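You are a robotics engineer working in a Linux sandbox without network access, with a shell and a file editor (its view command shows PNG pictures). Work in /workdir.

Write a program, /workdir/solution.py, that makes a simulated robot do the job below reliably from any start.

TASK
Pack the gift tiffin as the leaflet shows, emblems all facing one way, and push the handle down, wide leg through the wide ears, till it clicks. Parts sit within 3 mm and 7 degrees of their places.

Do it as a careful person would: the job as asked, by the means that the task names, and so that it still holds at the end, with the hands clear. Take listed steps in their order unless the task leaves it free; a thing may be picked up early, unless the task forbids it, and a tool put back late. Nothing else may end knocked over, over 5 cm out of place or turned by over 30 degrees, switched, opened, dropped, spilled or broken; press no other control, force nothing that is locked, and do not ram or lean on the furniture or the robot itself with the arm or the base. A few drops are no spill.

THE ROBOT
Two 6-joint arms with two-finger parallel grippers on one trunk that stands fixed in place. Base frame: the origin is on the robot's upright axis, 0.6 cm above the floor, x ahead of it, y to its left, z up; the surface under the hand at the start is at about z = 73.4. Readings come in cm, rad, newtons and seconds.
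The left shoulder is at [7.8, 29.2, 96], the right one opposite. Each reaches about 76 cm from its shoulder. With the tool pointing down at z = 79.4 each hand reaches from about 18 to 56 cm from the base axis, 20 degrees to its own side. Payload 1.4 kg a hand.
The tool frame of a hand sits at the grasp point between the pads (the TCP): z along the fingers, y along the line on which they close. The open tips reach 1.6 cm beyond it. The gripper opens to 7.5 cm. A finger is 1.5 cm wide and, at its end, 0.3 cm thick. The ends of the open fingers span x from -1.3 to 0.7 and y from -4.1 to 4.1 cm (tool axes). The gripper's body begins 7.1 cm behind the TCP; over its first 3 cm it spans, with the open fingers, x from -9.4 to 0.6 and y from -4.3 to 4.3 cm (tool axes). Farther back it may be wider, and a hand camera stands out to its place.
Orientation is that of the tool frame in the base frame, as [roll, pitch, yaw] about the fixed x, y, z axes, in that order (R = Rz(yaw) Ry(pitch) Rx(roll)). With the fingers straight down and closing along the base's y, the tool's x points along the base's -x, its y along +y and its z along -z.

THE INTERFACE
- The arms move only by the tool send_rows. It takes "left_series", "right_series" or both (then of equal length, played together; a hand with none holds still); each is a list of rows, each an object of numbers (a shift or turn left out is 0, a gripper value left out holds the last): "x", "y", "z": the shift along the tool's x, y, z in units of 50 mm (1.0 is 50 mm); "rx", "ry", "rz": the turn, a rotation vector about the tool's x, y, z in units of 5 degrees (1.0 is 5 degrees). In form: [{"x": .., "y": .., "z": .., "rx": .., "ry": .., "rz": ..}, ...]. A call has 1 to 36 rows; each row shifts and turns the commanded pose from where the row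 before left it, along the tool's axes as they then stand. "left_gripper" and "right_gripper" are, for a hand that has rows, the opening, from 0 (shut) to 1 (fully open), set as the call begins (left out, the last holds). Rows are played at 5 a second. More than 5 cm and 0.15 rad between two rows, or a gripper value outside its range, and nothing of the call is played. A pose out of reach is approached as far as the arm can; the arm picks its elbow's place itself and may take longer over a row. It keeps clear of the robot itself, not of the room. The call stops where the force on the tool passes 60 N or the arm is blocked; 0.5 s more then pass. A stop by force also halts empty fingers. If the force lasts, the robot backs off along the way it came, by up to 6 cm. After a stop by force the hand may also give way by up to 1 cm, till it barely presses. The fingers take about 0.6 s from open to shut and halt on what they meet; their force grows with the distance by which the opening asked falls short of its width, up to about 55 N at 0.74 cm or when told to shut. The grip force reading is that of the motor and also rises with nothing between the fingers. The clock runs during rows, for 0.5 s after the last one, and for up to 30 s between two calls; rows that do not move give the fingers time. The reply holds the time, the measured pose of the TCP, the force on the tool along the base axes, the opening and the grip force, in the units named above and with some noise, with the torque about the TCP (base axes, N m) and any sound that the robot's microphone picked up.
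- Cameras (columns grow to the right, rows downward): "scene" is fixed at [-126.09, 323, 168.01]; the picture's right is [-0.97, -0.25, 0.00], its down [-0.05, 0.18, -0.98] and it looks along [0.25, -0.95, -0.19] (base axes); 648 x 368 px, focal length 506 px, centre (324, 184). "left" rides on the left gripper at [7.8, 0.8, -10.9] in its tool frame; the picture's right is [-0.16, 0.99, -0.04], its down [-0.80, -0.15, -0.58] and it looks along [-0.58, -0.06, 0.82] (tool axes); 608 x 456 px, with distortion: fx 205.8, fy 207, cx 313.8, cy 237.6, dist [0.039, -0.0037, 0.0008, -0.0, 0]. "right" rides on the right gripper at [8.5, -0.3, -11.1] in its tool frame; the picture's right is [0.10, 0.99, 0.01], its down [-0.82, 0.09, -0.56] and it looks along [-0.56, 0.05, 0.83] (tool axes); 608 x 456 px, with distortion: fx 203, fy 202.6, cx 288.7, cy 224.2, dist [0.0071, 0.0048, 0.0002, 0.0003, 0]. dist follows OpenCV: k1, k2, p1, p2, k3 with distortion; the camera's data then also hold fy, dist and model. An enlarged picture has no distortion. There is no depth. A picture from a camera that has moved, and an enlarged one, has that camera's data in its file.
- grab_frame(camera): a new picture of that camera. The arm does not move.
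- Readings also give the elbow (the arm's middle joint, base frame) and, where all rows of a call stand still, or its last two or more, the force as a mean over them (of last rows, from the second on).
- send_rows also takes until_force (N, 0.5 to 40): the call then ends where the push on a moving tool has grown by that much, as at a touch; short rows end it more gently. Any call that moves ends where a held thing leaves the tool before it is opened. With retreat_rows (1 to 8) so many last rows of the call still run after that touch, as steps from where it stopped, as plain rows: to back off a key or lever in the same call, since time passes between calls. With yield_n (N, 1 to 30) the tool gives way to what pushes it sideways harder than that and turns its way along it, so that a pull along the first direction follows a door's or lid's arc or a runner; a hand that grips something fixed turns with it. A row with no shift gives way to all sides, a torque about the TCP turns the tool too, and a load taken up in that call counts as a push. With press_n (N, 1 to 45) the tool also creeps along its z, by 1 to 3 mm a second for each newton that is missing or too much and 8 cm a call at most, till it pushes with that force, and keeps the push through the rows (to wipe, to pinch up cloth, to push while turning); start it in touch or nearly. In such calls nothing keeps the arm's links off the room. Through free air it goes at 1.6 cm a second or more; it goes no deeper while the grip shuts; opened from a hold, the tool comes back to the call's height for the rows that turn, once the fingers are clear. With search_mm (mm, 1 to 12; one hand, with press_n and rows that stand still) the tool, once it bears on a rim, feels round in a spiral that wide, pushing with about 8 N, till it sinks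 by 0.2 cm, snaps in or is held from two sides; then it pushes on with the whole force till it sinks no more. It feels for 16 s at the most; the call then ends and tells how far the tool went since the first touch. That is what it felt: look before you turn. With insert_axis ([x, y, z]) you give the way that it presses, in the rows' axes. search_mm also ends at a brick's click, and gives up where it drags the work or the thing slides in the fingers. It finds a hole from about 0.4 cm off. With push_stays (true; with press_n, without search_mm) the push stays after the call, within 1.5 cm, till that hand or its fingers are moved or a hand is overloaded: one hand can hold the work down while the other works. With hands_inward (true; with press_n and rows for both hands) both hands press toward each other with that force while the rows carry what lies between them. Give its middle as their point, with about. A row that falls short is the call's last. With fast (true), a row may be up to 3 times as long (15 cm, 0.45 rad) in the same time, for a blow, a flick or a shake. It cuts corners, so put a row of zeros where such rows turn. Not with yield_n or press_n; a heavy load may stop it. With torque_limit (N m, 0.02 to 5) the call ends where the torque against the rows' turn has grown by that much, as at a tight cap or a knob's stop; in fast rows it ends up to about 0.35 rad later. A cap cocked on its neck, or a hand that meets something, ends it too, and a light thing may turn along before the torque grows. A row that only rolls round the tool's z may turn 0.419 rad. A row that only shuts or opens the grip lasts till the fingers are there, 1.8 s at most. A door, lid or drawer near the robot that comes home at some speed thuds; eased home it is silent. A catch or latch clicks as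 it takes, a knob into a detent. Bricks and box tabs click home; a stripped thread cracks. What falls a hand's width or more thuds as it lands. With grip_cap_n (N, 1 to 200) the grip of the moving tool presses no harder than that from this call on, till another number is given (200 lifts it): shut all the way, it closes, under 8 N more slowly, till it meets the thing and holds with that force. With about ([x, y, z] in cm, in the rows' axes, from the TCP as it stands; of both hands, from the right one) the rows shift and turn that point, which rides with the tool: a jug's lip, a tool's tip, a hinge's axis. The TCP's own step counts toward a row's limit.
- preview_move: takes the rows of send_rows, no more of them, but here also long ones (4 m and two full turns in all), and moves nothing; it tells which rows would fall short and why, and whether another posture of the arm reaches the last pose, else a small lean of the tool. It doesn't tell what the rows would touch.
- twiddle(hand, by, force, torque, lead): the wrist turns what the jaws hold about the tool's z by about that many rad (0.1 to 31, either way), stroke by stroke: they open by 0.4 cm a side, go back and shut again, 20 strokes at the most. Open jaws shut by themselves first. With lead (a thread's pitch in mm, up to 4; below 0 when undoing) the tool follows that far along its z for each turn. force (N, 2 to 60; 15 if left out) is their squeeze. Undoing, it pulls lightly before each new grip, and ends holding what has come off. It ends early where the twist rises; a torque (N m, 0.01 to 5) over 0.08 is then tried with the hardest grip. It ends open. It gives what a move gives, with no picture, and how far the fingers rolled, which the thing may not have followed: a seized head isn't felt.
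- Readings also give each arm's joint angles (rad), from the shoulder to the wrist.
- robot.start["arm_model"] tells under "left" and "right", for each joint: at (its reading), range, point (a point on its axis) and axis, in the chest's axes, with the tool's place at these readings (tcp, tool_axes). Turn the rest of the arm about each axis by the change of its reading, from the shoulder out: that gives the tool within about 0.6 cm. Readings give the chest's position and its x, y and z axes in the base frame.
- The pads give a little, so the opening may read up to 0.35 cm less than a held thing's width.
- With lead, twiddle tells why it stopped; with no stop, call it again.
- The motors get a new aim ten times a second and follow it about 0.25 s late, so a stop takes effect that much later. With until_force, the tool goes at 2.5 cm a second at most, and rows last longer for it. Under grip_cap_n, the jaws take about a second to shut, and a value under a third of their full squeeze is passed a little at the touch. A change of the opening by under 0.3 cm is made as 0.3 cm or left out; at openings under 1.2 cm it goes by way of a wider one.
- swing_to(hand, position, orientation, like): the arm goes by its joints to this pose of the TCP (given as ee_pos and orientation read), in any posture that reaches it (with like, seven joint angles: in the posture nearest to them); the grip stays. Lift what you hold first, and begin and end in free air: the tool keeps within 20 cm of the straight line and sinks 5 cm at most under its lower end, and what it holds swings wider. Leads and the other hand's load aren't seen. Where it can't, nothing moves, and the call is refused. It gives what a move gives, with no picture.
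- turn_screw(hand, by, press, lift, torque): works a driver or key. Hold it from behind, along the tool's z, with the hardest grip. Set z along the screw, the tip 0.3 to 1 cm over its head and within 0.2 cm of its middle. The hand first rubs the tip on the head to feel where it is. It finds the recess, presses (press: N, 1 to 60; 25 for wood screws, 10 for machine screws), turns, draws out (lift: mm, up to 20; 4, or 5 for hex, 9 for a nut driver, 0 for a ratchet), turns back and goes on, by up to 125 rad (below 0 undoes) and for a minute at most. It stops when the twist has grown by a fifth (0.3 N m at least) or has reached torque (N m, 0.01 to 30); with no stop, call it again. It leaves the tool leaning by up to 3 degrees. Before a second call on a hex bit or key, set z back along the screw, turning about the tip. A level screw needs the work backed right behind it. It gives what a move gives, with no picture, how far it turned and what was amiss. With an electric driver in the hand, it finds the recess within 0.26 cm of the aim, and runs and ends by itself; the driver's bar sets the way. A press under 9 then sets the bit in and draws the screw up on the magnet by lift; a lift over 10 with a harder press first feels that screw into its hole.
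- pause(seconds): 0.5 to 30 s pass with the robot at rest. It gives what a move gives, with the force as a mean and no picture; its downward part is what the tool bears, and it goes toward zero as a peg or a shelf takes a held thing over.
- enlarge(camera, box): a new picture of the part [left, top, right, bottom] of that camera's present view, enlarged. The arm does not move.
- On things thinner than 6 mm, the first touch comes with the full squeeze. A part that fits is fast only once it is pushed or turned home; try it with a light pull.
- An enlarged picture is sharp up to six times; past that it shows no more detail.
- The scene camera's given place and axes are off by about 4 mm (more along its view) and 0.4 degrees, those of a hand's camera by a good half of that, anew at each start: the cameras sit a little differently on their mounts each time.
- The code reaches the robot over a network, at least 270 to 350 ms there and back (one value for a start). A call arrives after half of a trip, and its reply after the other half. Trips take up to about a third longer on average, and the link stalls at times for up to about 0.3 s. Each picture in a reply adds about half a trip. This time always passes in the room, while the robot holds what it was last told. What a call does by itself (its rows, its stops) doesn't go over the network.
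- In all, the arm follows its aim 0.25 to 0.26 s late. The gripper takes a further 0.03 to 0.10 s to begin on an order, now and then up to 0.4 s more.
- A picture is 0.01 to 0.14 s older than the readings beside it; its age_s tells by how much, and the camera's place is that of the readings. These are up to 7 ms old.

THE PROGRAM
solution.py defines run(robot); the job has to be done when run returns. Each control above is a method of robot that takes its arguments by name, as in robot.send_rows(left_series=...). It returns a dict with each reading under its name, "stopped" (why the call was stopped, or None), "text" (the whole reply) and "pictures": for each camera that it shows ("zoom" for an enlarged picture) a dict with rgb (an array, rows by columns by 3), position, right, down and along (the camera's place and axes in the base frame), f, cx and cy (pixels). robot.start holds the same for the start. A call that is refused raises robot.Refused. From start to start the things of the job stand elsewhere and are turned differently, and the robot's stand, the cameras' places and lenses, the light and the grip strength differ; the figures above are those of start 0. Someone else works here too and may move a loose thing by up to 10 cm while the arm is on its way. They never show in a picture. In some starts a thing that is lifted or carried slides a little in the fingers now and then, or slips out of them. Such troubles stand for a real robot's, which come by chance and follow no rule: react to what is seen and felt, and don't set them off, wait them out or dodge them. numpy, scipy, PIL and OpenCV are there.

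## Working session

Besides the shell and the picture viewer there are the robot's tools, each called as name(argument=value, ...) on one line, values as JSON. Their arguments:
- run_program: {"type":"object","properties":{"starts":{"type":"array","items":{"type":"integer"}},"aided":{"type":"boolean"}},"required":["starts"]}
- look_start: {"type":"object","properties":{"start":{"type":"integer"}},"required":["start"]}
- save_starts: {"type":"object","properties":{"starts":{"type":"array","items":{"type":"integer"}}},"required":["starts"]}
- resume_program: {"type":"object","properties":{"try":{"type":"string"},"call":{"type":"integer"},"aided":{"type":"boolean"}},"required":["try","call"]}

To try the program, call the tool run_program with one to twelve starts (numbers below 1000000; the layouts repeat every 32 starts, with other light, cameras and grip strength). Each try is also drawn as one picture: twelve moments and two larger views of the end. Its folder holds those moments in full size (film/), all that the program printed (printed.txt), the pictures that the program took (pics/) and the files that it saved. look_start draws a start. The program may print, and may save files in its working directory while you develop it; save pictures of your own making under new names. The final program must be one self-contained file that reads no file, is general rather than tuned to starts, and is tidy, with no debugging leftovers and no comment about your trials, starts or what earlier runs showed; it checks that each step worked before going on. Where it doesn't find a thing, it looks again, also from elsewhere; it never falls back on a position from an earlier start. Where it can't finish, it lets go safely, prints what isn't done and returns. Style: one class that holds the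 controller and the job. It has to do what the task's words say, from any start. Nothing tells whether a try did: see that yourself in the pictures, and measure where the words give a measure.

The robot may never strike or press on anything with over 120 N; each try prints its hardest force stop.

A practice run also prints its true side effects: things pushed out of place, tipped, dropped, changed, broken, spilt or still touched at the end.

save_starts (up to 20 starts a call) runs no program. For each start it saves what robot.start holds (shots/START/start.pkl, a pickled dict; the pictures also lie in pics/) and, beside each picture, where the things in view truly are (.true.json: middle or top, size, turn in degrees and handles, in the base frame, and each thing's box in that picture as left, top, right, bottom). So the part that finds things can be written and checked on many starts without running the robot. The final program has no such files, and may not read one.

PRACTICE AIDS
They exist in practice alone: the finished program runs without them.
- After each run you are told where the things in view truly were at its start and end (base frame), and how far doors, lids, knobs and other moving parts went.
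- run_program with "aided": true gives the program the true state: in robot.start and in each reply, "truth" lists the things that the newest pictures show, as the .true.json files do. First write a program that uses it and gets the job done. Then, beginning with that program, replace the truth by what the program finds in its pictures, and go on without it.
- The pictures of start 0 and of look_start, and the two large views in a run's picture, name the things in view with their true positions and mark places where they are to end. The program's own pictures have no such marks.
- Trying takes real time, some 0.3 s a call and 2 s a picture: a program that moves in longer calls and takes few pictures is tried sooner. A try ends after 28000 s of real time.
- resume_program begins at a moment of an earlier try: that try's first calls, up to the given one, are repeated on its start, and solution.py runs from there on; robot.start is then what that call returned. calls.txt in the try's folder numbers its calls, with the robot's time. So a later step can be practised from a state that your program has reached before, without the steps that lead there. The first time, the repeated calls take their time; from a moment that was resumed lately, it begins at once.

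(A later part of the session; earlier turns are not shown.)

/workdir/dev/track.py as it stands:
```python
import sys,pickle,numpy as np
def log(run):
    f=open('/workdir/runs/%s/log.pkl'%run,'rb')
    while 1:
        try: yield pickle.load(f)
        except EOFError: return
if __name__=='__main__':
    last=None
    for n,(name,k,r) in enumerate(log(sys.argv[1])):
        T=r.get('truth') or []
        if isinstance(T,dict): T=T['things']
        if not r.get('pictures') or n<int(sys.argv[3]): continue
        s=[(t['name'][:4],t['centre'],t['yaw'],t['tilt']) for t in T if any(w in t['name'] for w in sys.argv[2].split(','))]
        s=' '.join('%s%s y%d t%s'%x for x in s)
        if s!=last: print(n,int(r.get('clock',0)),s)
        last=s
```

```bash
cd /workdir; sed -n '395,556p' runs/037_start52/trace.txt | grep -v "push" | cut -c1-200; cd dev; python3 track.py 037_start52 deep,lid,handle,red 340 | cut -c1-260
```

```text
 335  698   load handle sup 0.97 sh 0.89 lead 73 [61.90 -21.20 81.54] y-120.9 l2.4 moved [-0.13 -0.05 0.03 0.01 -0.04 0.11] w1.92 ERR[-0.68 -0.13 -0.24] dyaw -0.9 tilt 2
 335  698  THREAD
 336  705   went r [27.3 -2.0 109.0] q [1.32 -0.06 0.15 0.86 -0.72 -0.79] miss [0.3 0.1 0.1 0.3 -0.3 -0.2]
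 337  705   load handle sup 0.97 sh 0.89 lead 73 [27.08 -1.83 93.31] y-72.6 l0.5 moved [-0.00 -0.00 0.00 -0.00 0.00 0.00] w1.92 ERR[-0.47 0.02 -0.06] dyaw -0.6 tilt 1
 337  705   see r red tin sup 0.90 sh 0.88 lead 0 #21 [27.49 -1.86 85.99] y-72.9 l0.1 mf 221/77 s0.998 t74.74 ERR[-0.51 0.03 -0.12] dyaw 0.1
 338  709      . [-0.02 0.07 0.04 0.16 -0.10 0.41] z107.1 F [0 5 2] w1.92
 338  709   settled in 1 [-0.02 0.07 0.04 0.16 -0.10 0.41] F [0 5 2]
 339  709   load handle sup 0.90 sh 0.88 lead 0 [27.54 -1.91 91.50] y-73.0 l0.3 moved [0.00 0.00 0.00 0.00 0.00 0.00] w1.92 ERR[-0.33 -0.07 -0.07] dyaw -1.0 tilt 1
 339  709   see r red tin sup 0.90 sh 0.85 lead 0 #21 [27.63 -1.97 85.99] y-73.0 l0.1 mf 225/78 s0.998 t74.74 ERR[-0.37 -0.07 -0.11] dyaw 0.0
 340  713      . [0.01 0.04 -0.01 0.27 -0.05 0.27] z106.2 F [-0 5 2] w1.92
 340  713   settled in 1 [0.01 0.04 -0.01 0.27 -0.05 0.27] F [-0 5 2]
 341  714      . [-0.40 0.19 -0.38 0.57 0.87 0.06] z105.5 F [-2 4 5] w1.92
 342  716      . [-0.18 0.35 -0.05 1.01 0.85 -0.01] z104.8 F [0 -1 2] w1.92
 343  717      . [0.01 0.42 -0.07 1.31 0.67 -0.07] z104.0 F [1 -0 2] w1.92
 344  719      . [0.07 0.40 -0.01 1.45 0.60 -0.07] z103.2 F [0 -0 1] w1.92
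 345  720      . [0.10 0.33 0.12 1.54 0.51 -0.07] z102.4 F [1 -2 3] w1.92
 346  722      . [0.06 0.30 0.00 1.80 0.48 0.04] z101.6 F [-0 0 2] w1.92
 347  723      . [-0.02 0.15 0.00 1.87 0.62 -0.02] z100.8 F [-0 -2 2] w1.92
 348  724      . [0.01 0.14 0.05 1.99 0.42 -0.02] z100.0 F [-0 -1 2] w1.92
 349  726      . [0.02 0.12 0.13 2.17 0.42 -0.02] z99.2 F [-1 -1 2] w1.92
 350  727      . [-0.06 0.18 -0.03 2.28 0.46 0.09] z98.4 F [-2 -2 2] w1.92
 351  729      . [-0.05 0.14 -0.00 2.53 0.42 -0.02] z97.6 F [0 0 2] w1.92
 352  730      . [0.02 0.09 -0.07 2.58 0.45 -0.03] z96.8 F [-2 -1 2] w1.92
 353  732      . [-0.04 0.09 -0.02 2.49 0.54 0.03] z96.0 F [-1 -2 5] w1.92
 354  733      . [-0.11 -0.03 -0.18 2.37 0.94 0.07] z95.8 F [-2 -3 6] w1.92
 354  733   LET_GO
 356  736      . [-0.08 -0.59 0.03 0.73 1.19 0.32] z96.0 F [1 4 -0] w2.80
 357  737      . [-0.05 -0.50 -0.01 -0.11 1.18 -0.00] z96.3 F [2 5 -0] w2.80
 358  739      . [0.06 -0.31 0.07 -0.23 0.88 -0.28] z96.7 F [1 5 -0] w2.80
 359  740      . [0.01 -0.14 0.17 -0.27 0.51 -0.45] z97.4 F [1 4 -1] w2.80
 360  742      . [-0.04 0.03 0.22 -0.04 0.19 -0.70] z98.9 F [1 -0 -3] w2.80
 361  742   see r handle sup 0.99 sh 0.85 lead 0 #22 [27.57 -1.62 80.22] y-71.2 l0.5 mf 225/79 s0.998 t74.74 ERR[-0.75 0.09 -0.14] dyaw -0.2 tilt 1
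 361  742  SEATED handle [-0.14 0.30 -0.17] yaw 1.8 lean 0.5 TRUE[0.1 0.0] dz-0.2 y-1 t1
 361  742  PRESS
 362  748   went r [27.9 -2.2 100.0] q [0.91 0.32 -0.24 1.34 0.23 -0.97] miss [-0.1 0.1 0.1 0.2 1.7 0.3]
 363  748   see r red tin sup 0.90 sh 0.65 lead 0 #23 [27.47 -1.56 86.00] y-71.7 l0.1 mf 228/80 s0.999 t74.73 ERR[-0.83 0.13 -0.10] dyaw -1.7
 364  752      . [0.04 0.21 -0.18 0.41 -0.15 -0.32] z99.0 F [0 1 3] w4.60
 365  753      . [0.02 0.08 0.01 0.38 -0.04 -0.35] z99.0 F [0 -0 2] w4.60
 365  753   settled in 2 [0.02 0.08 0.01 0.38 -0.04 -0.35] F [0 -0 2]
 366  755      . [0.00 0.04 0.12 0.56 -0.20 -0.29] z97.2 F [3 2 2] w4.60
 366  755   settled in 1 [0.00 0.04 0.12 0.56 -0.20 -0.29] F [3 2 2]
 367  757      . [0.08 0.10 0.09 0.72 -0.33 -0.39] z96.8 F [4 4 3] w4.60
 368  758      . [-0.02 0.01 -0.13 0.56 -0.21 -0.29] z96.5 F [1 1 2] w4.60
 387  788      . [0.17 -0.55 0.04 -0.76 -0.95 -0.41] z100.0 F [-4 -5 -4] w4.60
 387  788  RAISE in advance the handle did not click 
 387  788  RECOVER
 387  788  SEATED handle [0.02 -0.08 -0.17] yaw 0.4 lean 0.5 TRUE[0.1 0.0] dz-0.2 y-1 t1
 387  788  PRESS
 388  790   went r [27.7 -1.8 100.0] q [0.92 0.33 -0.26 1.35 0.23 -0.99] miss [0.1 -0.5 0.1 -0.6 -0.7 -0.3]
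 389  790   see r red tin sup 0.90 sh 0.70 lead 0 #24 [28.51 -1.11 85.98] y-71.8 l0.1 mf 229/81 s0.999 t74.73 ERR[-0.89 0.09 -0.12] dyaw 0.2
 390  793      . [0.24 0.11 0.03 0.01 -0.88 -0.28] z99.0 F [-2 -2 1] w4.60
 391  795      . [0.05 0.03 0.08 -0.14 -0.83 -0.24] z99.0 F [-6 -4 -3] w4.60
 391  795   settled in 2 [0.05 0.03 0.08 -0.14 -0.83 -0.24] F [-6 -4 -3]
 392  797      . [-0.01 -0.05 -0.03 -0.02 -1.02 -0.30] z97.2 F [2 3 2] w4.60
 392  797   settled in 1 [-0.01 -0.05 -0.03 -0.02 -1.02 -0.30] F [2 3 2]
 393  798      . [-0.08 -0.04 -0.01 0.09 -0.98 -0.31] z96.8 F [2 3 2] w4.60
 394  800      . [0.00 0.04 0.07 0.25 -1.10 -0.35] z96.5 F [4 5 2] w4.60
 413  830      . [0.00 -0.30 -0.04 -0.64 -0.67 -0.60] z100.0 F [-4 -6 -4] w4.60
 413  830  RAISE in advance the handle did not click 
 413  830  RECOVER
 413  830  SEATED handle [-1.01 -0.53 -0.15] yaw 0.5 lean 0.4 TRUE[-0.2 0.0] dz-0.2 y0 t4
 413  830  PRESS
 414  832   went r [28.7 -1.4 100.0] q [0.92 0.33 -0.25 1.30 0.20 -0.99] miss [0.1 0.0 0.2 0.0 -1.3 -1.0]
 415  832   see r red tin sup 0.72 sh 0.77 lead 0 #25 [30.14 -0.57 85.99] y-70.5 l0.1 mf 232/82 s0.999 t74.72 ERR[-0.86 0.13 -0.11] dyaw -0.5
 416  835      . [0.15 0.23 -0.31 -0.05 -1.14 -0.41] z99.0 F [-6 -5 -3] w4.60
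 417  837      . [0.05 -0.05 -0.03 -0.14 -1.05 -0.44] z99.0 F [-2 -1 -0] w4.60
 417  837   settled in 2 [0.05 -0.05 -0.03 -0.14 -1.05 -0.44] F [-2 -1 -0]
 418  839      . [-0.07 -0.09 0.15 0.04 -1.22 -0.38] z97.2 F [3 3 3] w4.60
 419  841      . [-0.03 -0.06 0.17 0.10 -1.19 -0.38] z97.2 F [3 5 2] w4.60
 420  842      . [-0.11 -0.01 0.11 0.00 -1.12 -0.35] z97.2 F [-0 2 -2] w4.60
 421  844      . [-0.11 -0.01 0.11 0.00 -1.12 -0.35] z97.2 F [1 2 -1] w4.60
 422  846      . [-0.08 -0.05 0.01 -0.18 -1.13 -0.45] z97.2 F [0 2 -3] w4.60
 423  847      . [-0.03 -0.12 -0.14 -0.31 -0.94 -0.50] z97.2 F [3 4 1] w4.60
 423  847   settled in 6 [-0.03 -0.12 -0.14 -0.31 -0.94 -0.50] F [3 4 1]
 424  849      . [0.14 0.14 -0.06 0.14 -1.30 -0.41] z96.8 F [5 6 2] w4.60
 425  850      . [0.10 0.01 -0.16 0.01 -1.12 -0.58] z96.5 F [2 3 2] w4.60
 444  880      . [0.02 -0.17 -0.28 -0.51 -0.71 -0.43] z100.0 F [-6 -5 -4] w4.60
 444  880  RAISE in advance the handle did not click 
 444  880  RECOVER
 444  880  UNSEATED handle [-2.65 -1.06 -0.15] yaw -0.8 lean 0.4 TRUE[-0.2 0.0] dz-0.3 y0 t5
 444  880  PICK handle right cost 2.7 tilt 50 to [30.23 -0.52 80.38] y-70.2 l0.0
 445  884   went r [23.3 -3.4 99.8] q [1.45 -0.13 0.55 0.62 -0.74 -0.67] miss [-0.1 -0.0 -0.2 1.7 -1.1 -1.1]
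 446  884   see r handle sup 0.95 sh 0.96 lead 0 #26 [31.23 -0.72 80.22] y-72.2 l1.8 mf 232/83 s0.999 t74.72 ERR[-0.92 -0.28 -0.14] dyaw -2.2 tilt 4
 446  884   RAISE in pick the handle stands otherwise than planned for 
 446  884  RECOVER
 447  887      . [-0.11 -0.01 -0.23 1.68 -1.09 -1.11] z99.8 F [0 -1 2] w4.60
 447  887  SEATED handle [1.00 -0.20 -0.16] yaw -1.6 lean 1.8 TRUE[-0.1 0.0] dz-0.3 y0 t4
 447  887  PRESS
 448  892   went r [30.4 -0.8 100.0] q [0.88 0.45 -0.42 1.41 0.24 -1.05] miss [-0.3 0.1 -0.1 0.0 0.1 0.0]
 449  892   see r red tin sup 0.98 sh 0.64 lead 0 #27 [31.22 -0.37 85.97] y-70.5 l0.1 mf 233/84 s1.000 t74.72 ERR[-0.78 0.03 -0.13] dyaw -0.5
 450  895      . [0.22 0.20 -0.26 0.34 -0.33 0.04] z99.0 F [-2 -1 2] w4.60
 451  897      . [0.16 0.12 0.07 0.54 -0.55 -0.09] z99.0 F [-5 -7 -3] w4.60
 452  898      . [-0.18 -0.13 -0.00 0.19 -0.27 0.02] z99.0 F [-4 -4 -1] w4.60
 453  900      . [-0.16 -0.10 0.01 0.30 -0.23 0.01] z99.0 F [2 2 3] w4.60
 453  900   settled in 4 [-0.16 -0.10 0.01 0.30 -0.23 0.01] F [2 2 3]
 454  902      . [-0.03 0.03 0.03 0.69 -0.61 -0.01] z97.2 F [5 5 3] w4.60
 454  902   settled in 1 [-0.03 0.03 0.03 0.69 -0.61 -0.01] F [5 5 3]
 455  903      . [0.04 -0.01 0.15 0.73 -0.71 -0.03] z96.8 F [6 7 3] w4.60
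 456  905      . [-0.02 -0.08 -0.05 0.64 -0.63 -0.12] z96.5 F [3 3 1] w4.60
 459  910   !! heard: snap
 462  916      . [-0.03 -0.15 -0.05 -0.10 -0.34 -0.24] z100.0 F [-5 -5 -4] w4.60
 464  927  END cpu 95
361 0 deep[28.2, -1.9, 78.7] y-71 t0 red [28.3, -1.7, 88.5] y-70 t0 tiff[28.3, -1.6, 91.9] y-119 t0 tiff[28.4, -1.7, 88.6] y-71 t1
389 0 deep[29.4, -1.2, 78.7] y-71 t0 red [29.4, -1.2, 88.5] y-72 t0 tiff[29.3, -1.2, 91.9] y-121 t0 tiff[29.2, -1.2, 88.6] y-72 t4
415 0 deep[31.2, -0.7, 78.7] y-70 t0 red [31.0, -0.7, 88.5] y-70 t0 tiff[31.0, -0.7, 91.9] y-119 t0 tiff[30.8, -0.7, 88.6] y-70 t5
446 0 deep[32.2, -0.4, 78.7] y-70 t0 red [32.0, -0.4, 88.5] y-70 t0 tiff[32.0, -0.4, 91.9] y-119 t0 tiff[31.9, -0.4, 88.6] y-70 t4
449 0 deep[32.2, -0.4, 78.7] y-70 t0 red [32.0, -0.4, 88.5] y-70 t0 tiff[32.0, -0.4, 91.9] y-119 t0 tiff[31.9, -0.4, 88.6] y-70 t4 hand[62.8, -21.0, 76.9] y-120 t0
```

```bash
cd /workdir; cat src/a_geometry.py src/b_arms.py src/c_shapes.py src/d_parts.py
```

```text
"""Packs the gift tiffin: three tins, four tubs, the lid and the handle.

The hand cameras find each part by fitting its outline. The same sightings calibrate both arms,
the table's height and the size of the parts. Lengths are in cm, angles in rad, and poses are
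4 x 4 matrices, most functions taking stacks of them.
"""
import copy
import itertools
import re
from types import SimpleNamespace as Record

import cv2
import numpy as np
from numpy.linalg import inv, norm
from scipy.ndimage import gaussian_filter1d
from scipy.spatial import ConvexHull
from scipy.spatial.transform import Rotation

X, Y, Z = range(3)
DEG = np.pi / 180


# ---------------------------------------------------------------- Poses

def shift(x=0.0, y=0.0, z=0.0):
    offset = np.stack(np.broadcast_arrays(x, y, z), axis=-1)
    pose = np.tile(np.eye(4), offset.shape[:-1] + (1, 1))
    pose[..., :3, 3] = offset
    return pose


def turn(axis, angle):
    i, j = (axis + 1) % 3, (axis + 2) % 3
    pose = np.tile(np.eye(4), np.shape(angle) + (1, 1))
    pose[..., i, i] = pose[..., j, j] = np.cos(angle)
    pose[..., j, i], pose[..., i, j] = np.sin(angle), -np.sin(angle)
    return pose


def from_vector(vector):
    """The pose with the position vector[:3] and the rotation vector vector[3:]."""
    pose = shift(*vector[:3])
    pose[:3, :3] = Rotation.from_rotvec(vector[3:]).as_matrix()
    return pose


def difference(a, b):
    """Shift and rotation vector that lead from pose b to pose a, in the outer axes."""
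    rotation = Rotation.from_matrix((a @ inv(b))[..., :3, :3]).as_rotvec()
    return np.concatenate([a[..., :3, 3] - b[..., :3, 3], rotation], axis=-1)


def displaced(pose, vector):
    """The pose shifted, and turned about its own origin, by a vector as difference() gives."""
    return shift(*pose[:3, 3]) @ from_vector(vector) @ shift(*-pose[:3, 3]) @ pose


def stretched(pose, factor):
    """The pose that much farther from the origin."""
    pose = np.array(pose)
    pose[..., :3, 3] *= factor
    return pose


def motion_slopes(frames, point):
    """For each frame, how a point moves and turns as the frame shifts along and turns about its axes."""
    return [np.block([[frame[:3, :3], np.cross(frame[:3, :3].T, point - frame[:3, 3]).T],
                      [np.zeros((3, 3)), frame[:3, :3]]]) for frame in frames]


def least_squares(terms, size):
    """The step that best cancels terms of (columns, slopes, miss, covariance), and their misfit."""
    normal, pull, misfit = np.zeros((size, size)), np.zeros(size), 0.0
    for columns, slopes, miss, covariance in terms:
        weight = inv(covariance)
        normal[np.ix_(columns, columns)] += slopes.T @ weight @ slopes
        pull[columns] -= slopes.T @ weight @ miss
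        misfit += miss @ weight @ miss
    return np.linalg.solve(normal, pull), misfit


def apply(pose, points):
    return np.atleast_2d(points) @ np.swapaxes(pose[..., :3, :3], -1, -2) + pose[..., None, :3, 3]


def yaw_of(pose):
    return np.arctan2(pose[..., 1, 0], pose[..., 0, 0])


def lean_of(pose):
    return np.arccos(np.clip(pose[..., 2, 2], -1, 1))


def levelled(pose):
    return shift(*pose[:3, 3]) @ turn(Z, yaw_of(pose))


def bearing(origin, points):
    return np.arctan2(points[..., 1] - origin[1], points[..., 0] - origin[0])


def unit(vector):
    return vector / np.maximum(norm(vector, axis=-1, keepdims=True), 1e-12)


def grid(*axes):
    """All combinations of the given values, as one flat array for each axis."""
    return [values.ravel() for values in np.meshgrid(*axes, indexing="ij")]


# ---------------------------------------------------------------- Arms

SHOULDERS = {"left": np.array([6.0, 30.0, 96.0]), "right": np.array([6.0, -30.0, 96.0])}
LINKS = [(shift(), Z), (shift(2.0), Y), (shift(z=26.4), Y), (shift(24.5, 0, 6.0), Y),
         (shift(7.4), Z), (shift(), X)]
FLANGE = turn(Y, 90 * DEG) @ shift(4.4, 0, 16.63)
JOINT_LOW = np.array([-2.58, -1.536, -1.536, -1.536, -1.536, -2.059])
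JOINT_HIGH = np.array([2.58, 2.059, 1.483, 1.536, 1.536, 2.059])
JOINT_YIELD = np.array([4.3e-5] * 3 + [5e-4] * 3)  # rad for each N cm
TIP = 1.6
FULL_OPENING = 7.5


def joint_frames(hand, joints):
    """The frames of the six joints and, last, that of the tool."""
    frames = [shift(*SHOULDERS[hand])]
    for k, (link, axis) in enumerate(LINKS):
        frames.append(frames[-1] @ link @ turn(axis, joints[..., k]))
    return frames[1:] + [frames[-1] @ FLANGE]


def overhangs(hand, joints):
    """The lever by which the hand's weight turns each joint."""
    *frames, tool = joint_frames(hand, joints)
    return np.stack([np.cross((tool - frame)[..., :3, 3], frame[..., :3, axis])[..., 2]
                     for frame, (_, axis) in zip(frames, LINKS)], axis=-1)


def solve_joints(hand, tool, offsets=0.0):
    """The joint angles for a tool pose, and the least angle left to a limit or to full stretch."""
    wrist = shift(*-SHOULDERS[hand]) @ tool @ inv(FLANGE)
    swing = np.arctan2(wrist[..., 1, 3], wrist[..., 0, 3])
    wrist = turn(Z, -swing) @ wrist
    pitch = np.arctan2(-wrist[..., 2, 0], wrist[..., 0, 0])
    sway = np.arcsin(np.clip(wrist[..., 1, 0], -1, 1))
    roll = np.arctan2(-wrist[..., 1, 2], wrist[..., 1, 1])
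    out = wrist[..., 0, 3] - 2.0 - 7.4 * np.cos(pitch)
    up = wrist[..., 2, 3] + 7.4 * np.sin(pitch)
    upper, fore = 26.4, np.hypot(24.5, 6.0)
    bend = np.arccos(np.clip((out**2 + up**2 - upper**2 - fore**2) / (2 * upper * fore), -1, 1))
    lift = np.arctan2(out, up) - np.arctan2(fore * np.sin(bend), upper + fore * np.cos(bend))
    elbow = bend - np.arctan2(24.5, 6.0)
    joints = np.stack([swing, lift, elbow, pitch - lift - elbow, sway, roll], axis=-1) - offsets
    slack = np.minimum(joints - JOINT_LOW, JOINT_HIGH - joints).min(axis=-1)
    return joints, np.minimum(slack, (upper + fore - np.hypot(out, up) - 0.55) / 15)


def pointing(heading, tilt):
    """The tool's orientation with the fingers tilted from straight down toward a heading."""
    return turn(Z, heading) @ turn(Y, np.pi - tilt)


def rows_along(poses):
    steps = difference(inv(poses[:-1]) @ poses[1:], np.eye(4)) / ([5.0] * 3 + [5 * DEG] * 3)
    return [dict(zip(("x", "y", "z", "rx", "ry", "rz"), map(float, step))) for step in steps]


def straight(hand, start, end, pace=1.0):
    """Tool poses, one for each row, that ease along a line while the wrist's joints move evenly."""
    def at(shares):
        poses = joint_frames(hand, first + np.outer(shares, last - first))[-1]
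        points = start[:3, 3] + np.outer(shares, (end - start)[:3, 3])
        poses = turn(Z, bearing(base, points) - bearing(base, poses[:, :3, 3])) @ poses
        poses[:, :3, 3] = points
        return poses

    base = SHOULDERS[hand]
    first, last = solve_joints(hand, np.array([start, end]))[0]
    probes = at(np.linspace(0, 1, 5))
    angle = 4 * norm(difference(probes[1:], probes[:-1])[:, 3:], axis=1).max()
    count = int(max(norm((end - start)[:3, 3]) / 2.4, angle / 0.075) / pace) + 1
    shares = np.arange(1, count + 1) / count
    return at(shares**2 * (3 - 2 * shares))


# ---------------------------------------------------------------- Shapes

def lathe(profile, count=48):
    angles = np.arange(count) * 2 * np.pi / count
    return np.array([(r * np.cos(a), r * np.sin(a), z) for r, z in profile for a in angles])


def block(xs, ys, zs):
    return np.array(list(itertools.product(xs, ys, zs)), float)


def make_shape(solids, rim=None, marks=(), **facts):
    """A union of convex solids, with points along all their edges.

    rim is the radius and height of a dark band round the top of the first solid.
    marks are level polygons, each with the index of the solid on whose top it is drawn.
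    """
    planes, edges = [], []
    for index, corners in enumerate(solids):
        hull = ConvexHull(corners)
        normals = hull.equations[:, :3]
        planes.append(np.unique(hull.equations.round(5), axis=0))
        edges += [(*corners[np.delete(hull.simplices[face], k)], normals[[face, other]], index)
                  for (face, k), other in np.ndenumerate(hull.neighbors)
                  if other > face and normals[face] @ normals[other] < 0.99999]
    edges += [(corners[k - 1], corners[k], [[0, 0, 1], [0, 0, -1]], index)
              for corners, index in marks for k in range(len(corners))]
    samples = []
    for a, b, faces, index in edges:
        count = max(1, round(norm(b - a) / 0.25))
        samples += [[*(a + (b - a) * (n + 0.5) / count), *(b - a), *np.ravel(faces), index]
                    for n in range(count)]
    samples = np.array(samples)
    return Record(solids=solids, planes=planes, rim=rim, points=samples[:, :3],
                  tangents=unit(samples[:, 3:6]), faces=samples[:, 6:12].reshape(-1, 2, 3),
                  solid=samples[:, 12].astype(int), **facts)


def tin_shape(height, foot, ear_bottom, lid=()):
    """A tin with its narrow ear toward +x; its emblem then faces -y."""
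    ear_top = height - 0.525
    ears = [(1, 1.07), (-1, 1.46)]
    solids = [lathe([(4.67, foot), (4.67, height - 0.02)]),
              *[block([4.66 * side, 5.88 * side], [-half, half], [ear_bottom, ear_top])
                for side, half in ears],
              lathe([(4.05, 0), (4.27, 0.22), (4.27, foot + 0.1)]), *lid]
    mouths = [(block([4.81 * side, 5.735 * side], [0.14 - half, half - 0.14], [ear_top])[[0, 1, 3, 2]],
               index) for index, (side, half) in enumerate(ears, 1)]
    seams = [(corners[48:96], 4) for corners in lid[:1]]
    paint = lathe([(4.67, z) for z in np.linspace(1.1, height - 0.8, 5)])
    return make_shape(solids, None if lid else (4.52, height - 0.1), mouths + seams, kind="tin", height=height,
                      middle=[0, 0, 0.7 * height], ring=(4.52, height), paint=paint, facing=unit(paint * [1, 1, 0]),
                      turns=np.arange(-90, 90, 3) * DEG,
                      posts=[(0, 4.7, height), (4.9, 1.7, ear_top), (-4.9, 1.7, ear_top)])


def tub_shape():
    body = lathe([(2.66, 0), (2.745, 2.35), (2.745, 2.95), (2.6, 3.1)])
    return make_shape([body], kind="tub", height=3.1, middle=[0, 0, 2], ring=(2.72, 3.0), turns=None,
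                      paint=lathe([(1.9, 3.1), (2.25, 3.1)]), facing=[0, 0, 1],
                      posts=[(0, 2.75, 3.1)])


def lid_shape():
    solids = [lathe([(4.67, 0.67), (4.67, 0.72), (3.0, 1.27), (0.9, 1.62)]),
              lathe([(1.03, 1.94), (1.03, 2.83), (0.69, 3.12)], 24),
              lathe([(4.05, 0), (4.27, 0.22), (4.27, 0.7)])]
    return make_shape(solids, kind="lid", height=3.12, middle=[0, 0, 1], ring=(4.67, 0.7), turns=None,
                      paint=lathe([(2.7, 1.3), (3.7, 1.0)]), facing=[0, 0, 1],
                      posts=[(0, 4.7, 1.3), (0, 1.05, 3.1)])


def handle_shape():
    """The handle standing on its tips, with its narrow leg toward +x."""
    barrel = lathe([(0.66, -4.1), (0.91, -3.7), (1.0, 0), (0.91, 3.7), (0.66, 4.1)], 24)
    solids = [barrel[:, ::-1] + [0, 0, BAR],
              block([-5.42, 5.42], [-0.375, 0.375], [BAR - 0.12, BAR + 0.12])]
    for side, half in ((1, 0.48), (-1, 0.87)):
        sections = [(0.175, 0), (half, 1.25), (half, 14.2), (0.375, BAR - 0.12)]
        solids.append(np.vstack([block([5.13 * side, 5.42 * side], [-y, y], [z])
                                 for y, z in sections]))
    return make_shape(solids, kind="handle", height=BAR + 1, middle=[0, 0, BAR], ring=(None, BAR), turns=np.zeros(1),
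                      paint=block(np.linspace(-3.4, 3.4, 30), [0], [BAR]), facing=[0, 0, 1],
                      posts=[(x, 1.4, BAR + 1) for x in (-4.6, -2.3, 0, 2.3, 4.6)])


def gripper_solids(opening):
    """Both fingers and the gripper's body, in the tool's frame."""
    rings = [block([back, 0.6], [opening / 2, opening / 2 + thick], [z]) for z, back, thick in FINGER]
    pieces = [np.r_[a, b] * [1, side, 1] for a, b in zip(rings, rings[1:]) for side in (1, -1)]
    return pieces + [block([-9.4, 0.6], [-5.2, 5.2], [-7.1, -13])]


BAR = 15.5
STAND_FLOOR, STAND_TOP = 0.95, 4.1
FINGER = [(TIP, -0.53, 0.26), (-1.2, -2.68, 0.77), (-3.4, -4.9, 1.5), (-6.0, -9.4, 2.4),
          (-7.1, -9.4, 2.4)]
DEEP_TIN, FLAT_TIN = tin_shape(7.5, 0.21, 5.135), tin_shape(4.8, 0.52, 3.08)
TUB, LID, HANDLE = tub_shape(), lid_shape(), handle_shape()
CLOSED_TIN = tin_shape(4.8, 0.52, 3.08, [corners + [0, 0, 4.26] for corners in LID.solids[:2]])
FINGERTIPS = make_shape(gripper_solids(FULL_OPENING)[:2], middle=[0, 0, 0], turns=None)

# Each paint as tint_of() gives it.
GREEN, YELLOW, RED = [-0.30, 0.09, -0.34], [0.13, 0.48, -0.22], [0.48, -0.07, -0.34]
BROWN, BLUE, PINK = [0.33, 0.08, -0.40], [-0.42, -0.61, -0.32], [0.30, -0.23, 0.0]
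TEAL, WOOD = [-0.48, 0.03, -0.22], [0.29, 0.25, -0.22]

# The leaflet's steps: each part, its paint, and how high it sits in the frame of the tin before it.
STEPS = [("deep tin", DEEP_TIN, GREEN, 0.0),
         ("first choco tub", TUB, BROWN, 0.44),
         ("second choco tub", TUB, BROWN, 3.54),
         ("yellow tin", FLAT_TIN, YELLOW, 6.96),
         ("cheese tub", TUB, BLUE, 0.75),
         ("red tin", FLAT_TIN, RED, 4.26),
         ("jam tub", TUB, PINK, 0.75),
         ("lid", LID, TEAL, 4.26),
         ("handle", HANDLE, WOOD, -5.61)]
```

```bash
cd /workdir; cat > dev/clicks.py <<'E'
import sys,glob,re,os
for d in sorted(glob.glob('/workdir/runs/'+sys.argv[1])):
    if not os.path.exists(d+'/trace.txt'): continue
    L=open(d+'/trace.txt').read().split('\n')
    i=[k for k,l in enumerate(L) if 'THREAD' in l]
    if not i: continue
    L=L[i[0]:]
    s=[l for l in L if 'SEATED handle' in l]
    k=[k for k,l in enumerate(L) if 'snap' in l or 'heard: click' in l]
    w=[l for l in L if ' went ' in l]
    p=[n for n,l in enumerate(L) if 'PRESS' in l]
    npush=sum('push' in l for l in L[:k[0]]) if k else -1
    print(os.path.basename(d)[0:3]+d[-2:], s[0].split('handle')[1][:70] if s else '', '|', npush, (L[k[0]+1][11:].strip() if k else 'none'), re.findall(r'q \[.*?\]',w[1])[0] if len(w)>1 else '')
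E
python3 dev/clicks.py "03[5-7]*" | cut -c1-210
```

```text
03532  [0.10 0.40 0.06] yaw -0.5 lean 0.6 TRUE[0.2 0.2] dz-0.0 y0 t0 | 3 push [0.18 0.00 0.30 -0.44 -0.13 -0.44] [3 -1 12] q [-0.59 0.62 -0.61 1.33 -0.02 0.20]
03533  [-0.34 0.08 0.10] yaw -0.1 lean 0.9 TRUE[0.1 -0.1] dz-0.0 y0 t0 | 4 push [0.05 0.00 0.33 -0.37 -0.08 -0.19] [-0 1 15] q [-0.67 0.19 -0.04 1.19 -0.06 0.42]
03534  [0.11 0.16 -0.04] yaw -0.3 lean 0.2 TRUE[0.2 0.1] dz-0.1 y0 t0 | 1 push [-0.04 0.05 0.09 0.08 -0.33 0.11] [3 0 7] q [-0.08 -0.13 0.33 1.31 0.17 -1.06]
03535  [0.10 -0.11 0.05] yaw 1.1 lean 0.4 TRUE[0.1 0.1] dz-0.1 y1 t0 | 3 push [0.04 0.03 0.31 0.16 0.61 -0.24] [3 1 18] q [-0.51 0.43 -0.28 1.31 0.07 -0.37]
03536  [-0.06 -0.08 0.06] yaw -1.2 lean 0.5 TRUE[0.1 0.0] dz-0.1 y-1 t0 | 2 push [0.08 0.13 0.29 0.52 -0.20 0.13] [-5 -1 8] q [0.23 0.11 0.06 1.22 -0.21 0.59]
03537  [-0.09 0.11 0.02] yaw -0.1 lean 0.4 TRUE[0.0 0.0] dz-0.0 y-1 t0 | 3 push [0.10 -0.02 0.29 -0.23 0.03 0.09] [0 -1 14] q [-0.54 0.24 -0.09 1.27 -0.14 0.58]
03538  [-0.26 -0.09 0.08] yaw 0.1 lean 0.6 TRUE[0.1 -0.1] dz-0.1 y0 t0 | 2 push [-0.02 0.08 0.22 0.42 0.52 0.65] [0 1 12] q [0.69 0.38 -0.31 1.31 0.18 -1.01]
03539  [0.20 0.27 -0.06] yaw 0.6 lean 0.5 TRUE[0.2 0.0] dz-0.1 y0 t0 | 5 push [0.20 0.13 0.44 1.01 -0.84 -0.39] [1 -0 22] q [0.94 0.33 -0.24 1.38 0.20 -0.95]
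03540  [0.02 0.20 -0.17] yaw -0.3 lean 0.7 TRUE[0.1 0.0] dz-0.2 y0 t0 | 3 push [-0.06 0.00 0.25 -0.27 -0.83 -0.16] [-4 1 14] q [-0.39 0.43 -0.34 1.33 0.15 -1.11]
03541  [-0.12 -0.16 -0.02] yaw -0.0 lean 0.9 TRUE[0.1 0.0] dz-0.2 y0 t0 | 2 push [0.12 -0.08 0.36 -0.38 -0.51 0.18] [1 1 7] q [-0.30 0.61 -0.63 1.39 -0.09 0.41]
03542  [-0.14 0.23 0.01] yaw -0.8 lean 0.8 TRUE[0.1 -0.1] dz-0.1 y-1 t0 | 8 push [0.16 -0.02 0.85 -0.10 -0.71 0.09] [2 -1 34] q [-0.25 0.20 -0.03 1.18 -0.07 0.26]
03543  [-0.26 0.29 -0.00] yaw -0.2 lean 0.9 TRUE[0.0 0.2] dz-0.1 y0 t0 | 8 push [0.15 0.14 0.99 0.44 -2.17 0.01] [-2 -1 28] q [0.60 0.19 0.03 1.16 -0.15 0.49]
03644  [-0.13 -0.13 -0.03] yaw 0.5 lean 0.8 TRUE[0.1 0.1] dz-0.1 y0 t0 | 7 push [0.22 0.17 0.93 1.47 -1.43 -0.06] [-2 -3 26] q [0.78 0.37 -0.28 1.27 -0.16 0.65]
03645  [-0.04 -0.16 -0.02] yaw -0.9 lean 0.7 TRUE[0.1 0.0] dz-0.1 y-1 t0 | 8 push [0.32 0.10 0.86 -0.22 -1.76 -0.07] [-1 -1 30] q [0.21 0.24 -0.10 1.23 -0.23 0.66]
03646  [-0.02 0.30 -0.08] yaw -0.4 lean 0.7 TRUE[0.1 0.0] dz-0.1 y0 t0 | 8 push [0.08 -0.24 0.95 -0.09 -0.91 0.37] [-5 3 30] q [-0.82 0.28 -0.14 1.28 0.13 -0.99]
03647  [-0.09 0.05 -0.02] yaw 0.2 lean 0.6 TRUE[0.0 0.1] dz-0.1 y1 t0 | 8 push [0.26 0.03 1.09 0.47 -1.79 -0.06] [1 1 35] q [0.25 0.34 -0.18 1.24 0.16 -1.02]
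03649  [-0.10 -0.03 -0.06] yaw 0.1 lean 0.7 TRUE[0.2 0.1] dz-0.1 y0 t0 | 2 push [0.09 -0.12 0.40 0.14 0.16 -0.26] [-3 3 7] q [-0.63 0.19 0.01 1.21 0.00 -0.12]
03651  [-0.26 -0.14 -0.08] yaw -1.5 lean 0.9 TRUE[0.1 0.1] dz-0.0 y-1 t0 | 9 push [0.28 0.11 0.96 -0.33 -1.74 -0.32] [-5 -4 33] q [0.55 0.23 -0.07 1.18 -0.03 0.46]
03653  [0.14 -0.01 -0.01] yaw 0.1 lean 0.7 TRUE[0.2 0.1] dz-0.0 y0 t0 | 5 push [-0.11 -0.20 0.48 -0.11 -0.24 0.67] [-1 0 21] q [-0.70 0.41 -0.33 1.27 0.14 -0.46]
03654  [0.08 -0.13 -0.01] yaw -0.0 lean 0.3 TRUE[0.3 0.0] dz-0.2 y-1 t0 | 2 push [-0.03 -0.01 0.25 -1.02 0.61 0.32] [4 -1 9] q [-0.17 0.32 -0.19 1.33 -0.19 0.94]
03656  [-0.32 0.11 0.12] yaw 1.0 lean 1.0 TRUE[0.1 0.1] dz-0.1 y2 t0 | 8 push [0.20 0.27 1.18 1.14 -1.07 0.42] [1 2 31] q [0.65 0.49 -0.42 1.29 0.18 -0.55]
03662  [-0.42 0.17 0.06] yaw -0.2 lean 1.0 TRUE[0.2 0.2] dz-0.1 y0 t0 | 7 push [0.03 -0.20 0.93 -1.00 -0.79 -0.48] [2 -2 28] q [-0.50 0.35 -0.26 1.40 -0.12 0.64]
03748  [-0.32 -0.11 0.01] yaw -0.8 lean 0.8 TRUE[0.1 0.2] dz-0.1 y-1 t0 | 5 push [0.14 0.11 0.44 0.62 -0.66 0.38] [-0 0 24] q [-0.05 0.40 -0.26 1.37 -0.15 0.46]
03750  [0.20 0.11 -0.13] yaw -0.0 lean 0.7 TRUE[0.2 0.0] dz-0.0 y0 t0 | 4 push [-0.07 -0.16 0.32 0.34 -0.09 0.13] [1 2 18] q [0.61 0.47 -0.39 1.42 -0.25 1.52]
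03752  [-0.14 0.30 -0.17] yaw 1.8 lean 0.5 TRUE[0.1 0.0] dz-0.2 y-1 t1 | 56 push [0.00 0.02 0.09 0.75 -0.77 -0.05] [3 3 12] q [0.91 0.32 -0.24 1.34 0.23 -0.97]
03755  [-0.10 0.13 0.05] yaw 0.4 lean 0.4 TRUE[0.0 0.1] dz-0.1 y0 t0 | 4 push [0.03 -0.07 0.21 0.58 -0.50 -0.04] [-2 -1 21] q [0.67 0.33 -0.23 1.30 0.21 -0.94]
03757  [-0.11 0.16 0.05] yaw -0.4 lean 0.8 TRUE[0.1 0.1] dz-0.1 y0 t0 | 3 push [0.05 -0.01 0.27 0.90 0.11 0.39] [1 -2 17] q [-0.04 0.46 -0.36 1.35 0.19 -0.96]
03758  [-0.07 0.09 -0.06] yaw -0.0 lean 0.4 TRUE[0.1 0.0] dz-0.2 y-1 t0 | 4 push [-0.06 0.00 0.43 -0.87 -0.62 -0.36] [1 1 19] q [-0.22 0.27 -0.18 1.37 -0.19 0.93]
03759  [-0.55 0.16 -0.02] yaw 1.1 lean 1.0 TRUE[0.0 0.0] dz-0.0 y1 t0 | 5 push [0.19 0.02 0.45 0.19 0.06 -0.48] [-1 -1 22] q [0.74 0.72 -0.77 1.38 0.16 -0.67]
03760  [0.03 -0.14 0.02] yaw -0.9 lean 0.4 TRUE[0.1 -0.1] dz-0.1 y-1 t0 | 8 push [0.22 -0.14 0.95 -1.39 -0.56 -0.23] [-1 0 31] q [-0.31 0.22 -0.06 1.26 -0.21 0.71]
03761  [0.14 0.24 -0.08] yaw -0.3 lean 0.4 TRUE[0.1 0.0] dz-0.1 y0 t0 | 4 push [-0.06 -0.11 0.31 -0.31 -0.49 -0.01] [-2 -2 20] q [0.68 0.08 0.09 1.31 -0.15 1.03]
03763  [-0.25 0.04 -0.03] yaw -0.0 lean 1.1 TRUE[0.1 0.0] dz-0.1 y0 t0 | 5 push [0.14 -0.09 0.62 -0.10 -1.09 -0.13] [-2 0 24] q [-0.25 0.36 -0.21 1.29 0.19 -1.06]
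```

```bash
cd /workdir; python3 dev/clicks.py "0[23]*" | awk '{print substr($1,4), substr($1,1,3), $0}' | sort | sed -E 's/^(..) (...) [^ ]+ .*TRUE/\1 \2 /; s/ q \[.*//' | cut -c1-120
```

```text
11 021 02111  [-0.26 0.39 -0.18] yaw 0.3 lean 0.9 | 0 . [-0.28 -0.04 -0.05 -1.46 -0.30 -0.05] z98.3 F [-6 -2 -3] w0.53
12 023 [0.0 0.0] dz-0.1 y0 t0 | 0 . [-0.22 -0.05 -0.10 -0.17 0.15 0.17] z99.7 F [-6 -5 -3] w0.47
13 023 [0.2 0.1] dz-0.1 y0 t0 | 0 . [-0.23 0.07 -0.11 -0.25 0.34 -0.08] z99.8 F [-5 -2 -3] w0.55
14 024 [0.1 0.1] dz-0.1 y-359 t0 | 0 . [-0.15 0.04 0.04 0.79 -0.57 0.11] z99.5 F [-5 4 -2] w0.43
15 023 [-0.1 0.0] dz-0.1 y1 t0 | 0 . [-0.12 -0.13 -0.16 -0.14 0.20 0.01] z98.9 F [-7 -2 -3] w0.49
16 024 [0.2 0.2] dz-0.1 y0 t0 | 0 . [-0.18 0.11 0.03 0.12 0.41 0.32] z99.2 F [-7 -0 -3] w0.47
16 031 [0.2 0.1] dz-0.1 y1 t0 | 7 push [0.20 0.05 0.78 -0.01 -1.13 0.18] [1 1 31]
17 024 [0.0 0.2] dz-0.1 y2 t0 | 0 . [-0.10 -0.16 -0.04 -0.42 -0.17 -0.03] z98.9 F [-4 -8 -3] w0.48
18 024 [0.1 0.1] dz-0.0 y-2 t0 | 0 . [-0.27 -0.18 -0.00 -0.18 0.13 0.01] z99.3 F [-7 -4 -4] w0.60
18 031 [0.0 0.1] dz-0.0 y0 t0 | 5 push [0.16 0.15 0.57 1.07 -1.34 -0.28] [2 1 25]
20 024 02420  | -1 none
20 031 [0.2 0.1] dz-0.1 y0 t0 | 4 push [0.05 -0.01 0.40 0.09 0.23 0.19] [0 0 15]
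22 024 [0.1 0.1] dz-0.2 y0 t0 | 0 . [-0.15 0.10 0.02 -0.31 1.11 0.43] z99.9 F [-5 3 -3] w0.46
23 024 [0.1 0.1] dz-0.2 y0 t1 | 0 . [-0.21 -0.14 -0.05 -0.06 1.76 0.01] z99.8 F [-5 -4 -4] w0.59
24 024 [0.0 -0.1] dz-0.3 y0 t5 | 0 . [0.04 -0.01 -0.10 -0.07 0.15 0.05] z98.9 F [-5 -3 -3] w0.55
24 026 [0.0 -0.1] dz-0.3 y0 t5 | 0 . [-0.13 -0.17 0.10 -0.03 -0.24 -0.03] z98.9 F [-6 -3 -2] w0.55
24 027 [0.3 0.1] dz-0.2 y0 t1 | 2 push [0.05 0.06 -0.73 -0.17 0.23 0.10] [0 -0 17]
25 031 [0.0 -0.1] dz-0.1 y-1 t0 | 2 push [0.01 -0.05 0.22 -0.11 -0.85 -0.05] [-4 0 8]
26 031 [-0.1 -0.1] dz-0.2 y-1 t0 | 4 push [-0.10 -0.08 0.34 -0.36 0.11 -0.85] [1 0 20]
27 021 02127  | -1 none 
28 031 [0.0 -0.1] dz-0.1 y-1 t0 | 5 push [0.20 -0.11 0.52 -0.42 -1.13 0.22] [2 -1 24]
29 031 [0.1 0.0] dz-0.0 y-1 t0 | 1 push [0.02 0.07 -0.06 0.23 -0.53 0.46] [3 3 11]
31 031 [0.1 0.0] dz-0.1 y0 t0 | 4 push [0.12 -0.18 0.40 -0.08 -0.63 -0.30] [1 -2 20]
32 035 [0.2 0.2] dz-0.0 y0 t0 | 3 push [0.18 0.00 0.30 -0.44 -0.13 -0.44] [3 -1 12]
33 035 [0.1 -0.1] dz-0.0 y0 t0 | 4 push [0.05 0.00 0.33 -0.37 -0.08 -0.19] [-0 1 15]
34 035 [0.2 0.1] dz-0.1 y0 t0 | 1 push [-0.04 0.05 0.09 0.08 -0.33 0.11] [3 0 7]
35 035 [0.1 0.1] dz-0.1 y1 t0 | 3 push [0.04 0.03 0.31 0.16 0.61 -0.24] [3 1 18]
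36 035 [0.1 0.0] dz-0.1 y-1 t0 | 2 push [0.08 0.13 0.29 0.52 -0.20 0.13] [-5 -1 8]
37 035 [0.0 0.0] dz-0.0 y-1 t0 | 3 push [0.10 -0.02 0.29 -0.23 0.03 0.09] [0 -1 14]
38 035 [0.1 -0.1] dz-0.1 y0 t0 | 2 push [-0.02 0.08 0.22 0.42 0.52 0.65] [0 1 12]
39 035 [0.2 0.0] dz-0.1 y0 t0 | 5 push [0.20 0.13 0.44 1.01 -0.84 -0.39] [1 -0 22]
40 035 [0.1 0.0] dz-0.2 y0 t0 | 3 push [-0.06 0.00 0.25 -0.27 -0.83 -0.16] [-4 1 14]
41 035 [0.1 0.0] dz-0.2 y0 t0 | 2 push [0.12 -0.08 0.36 -0.38 -0.51 0.18] [1 1 7]
42 035 [0.1 -0.1] dz-0.1 y-1 t0 | 8 push [0.16 -0.02 0.85 -0.10 -0.71 0.09] [2 -1 34]
43 035 [0.0 0.2] dz-0.1 y0 t0 | 8 push [0.15 0.14 0.99 0.44 -2.17 0.01] [-2 -1 28]
44 036 [0.1 0.1] dz-0.1 y0 t0 | 7 push [0.22 0.17 0.93 1.47 -1.43 -0.06] [-2 -3 26]
45 036 [0.1 0.0] dz-0.1 y-1 t0 | 8 push [0.32 0.10 0.86 -0.22 -1.76 -0.07] [-1 -1 30]
46 036 [0.1 0.0] dz-0.1 y0 t0 | 8 push [0.08 -0.24 0.95 -0.09 -0.91 0.37] [-5 3 30]
47 036 [0.0 0.1] dz-0.1 y1 t0 | 8 push [0.26 0.03 1.09 0.47 -1.79 -0.06] [1 1 35]
48 037 [0.1 0.2] dz-0.1 y-1 t0 | 5 push [0.14 0.11 0.44 0.62 -0.66 0.38] [-0 0 24]
49 036 [0.2 0.1] dz-0.1 y0 t0 | 2 push [0.09 -0.12 0.40 0.14 0.16 -0.26] [-3 3 7]
50 037 [0.2 0.0] dz-0.0 y0 t0 | 4 push [-0.07 -0.16 0.32 0.34 -0.09 0.13] [1 2 18]
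51 036 [0.1 0.1] dz-0.0 y-1 t0 | 9 push [0.28 0.11 0.96 -0.33 -1.74 -0.32] [-5 -4 33]
52 037 [0.1 0.0] dz-0.2 y-1 t1 | 56 push [0.00 0.02 0.09 0.75 -0.77 -0.05] [3 3 12]
53 036 [0.2 0.1] dz-0.0 y0 t0 | 5 push [-0.11 -0.20 0.48 -0.11 -0.24 0.67] [-1 0 21]
54 036 [0.3 0.0] dz-0.2 y-1 t0 | 2 push [-0.03 -0.01 0.25 -1.02 0.61 0.32] [4 -1 9]
55 037 [0.0 0.1] dz-0.1 y0 t0 | 4 push [0.03 -0.07 0.21 0.58 -0.50 -0.04] [-2 -1 21]
56 036 [0.1 0.1] dz-0.1 y2 t0 | 8 push [0.20 0.27 1.18 1.14 -1.07 0.42] [1 2 31]
57 037 [0.1 0.1] dz-0.1 y0 t0 | 3 push [0.05 -0.01 0.27 0.90 0.11 0.39] [1 -2 17]
58 037 [0.1 0.0] dz-0.2 y-1 t0 | 4 push [-0.06 0.00 0.43 -0.87 -0.62 -0.36] [1 1 19]
59 037 [0.0 0.0] dz-0.0 y1 t0 | 5 push [0.19 0.02 0.45 0.19 0.06 -0.48] [-1 -1 22]
60 037 [0.1 -0.1] dz-0.1 y-1 t0 | 8 push [0.22 -0.14 0.95 -1.39 -0.56 -0.23] [-1 0 31]
61 037 [0.1 0.0] dz-0.1 y0 t0 | 4 push [-0.06 -0.11 0.31 -0.31 -0.49 -0.01] [-2 -2 20]
62 036 [0.2 0.2] dz-0.1 y0 t0 | 7 push [0.03 -0.20 0.93 -1.00 -0.79 -0.48] [2 -2 28]
63 037 [0.1 0.0] dz-0.1 y0 t0 | 5 push [0.14 -0.09 0.62 -0.10 -1.09 -0.13] [-2 0 24]
t0 021 021t0  [0.03 -0.02 -0.12] yaw -0.1 lean 1.1 | 0 . [-0.24 0.11 -0.06 0.74 0.78 -0.47] z98.8 F [-7 4 -3] w0.46
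t2 021 021t2  [0.10 0.01 -0.29] yaw 2.2 lean 0.6 | 0 . [-0.26 0.02 -0.22 -1.17 1.54 -0.17] z98.8 F [-5 -0 -3] w0.59
t4 022 [0.0 0.2] dz-0.1 y1 t0 | 0 . [-0.15 -0.07 -0.00 -1.07 -0.17 -0.63] z99.4 F [-6 -1 -3] w0.43
t5 022 [0.0 0.1] dz-0.0 y-1 t0 | 0 . [-0.18 0.14 0.09 -0.47 1.86 1.09] z99.6 F [-4 3 -4] w0.56
t6 023 [0.2 0.1] dz-0.1 y0 t0 | 0 . [-0.22 0.00 -0.17 -0.16 1.69 0.34] z100.2 F [-6 -5 -3] w0.57
t7 023 [0.1 0.2] dz-0.1 y0 t0 | 0 . [-0.15 -0.18 -0.03 -0.18 0.35 -0.12] z100.4 F [-4 -6 -4] w0.57
t9 023 [0.1 0.1] dz-0.1 y0 t0 | 0 . [-0.10 0.03 -0.23 0.23 0.77 0.45] z99.7 F [-9 3 -5] w0.45
```

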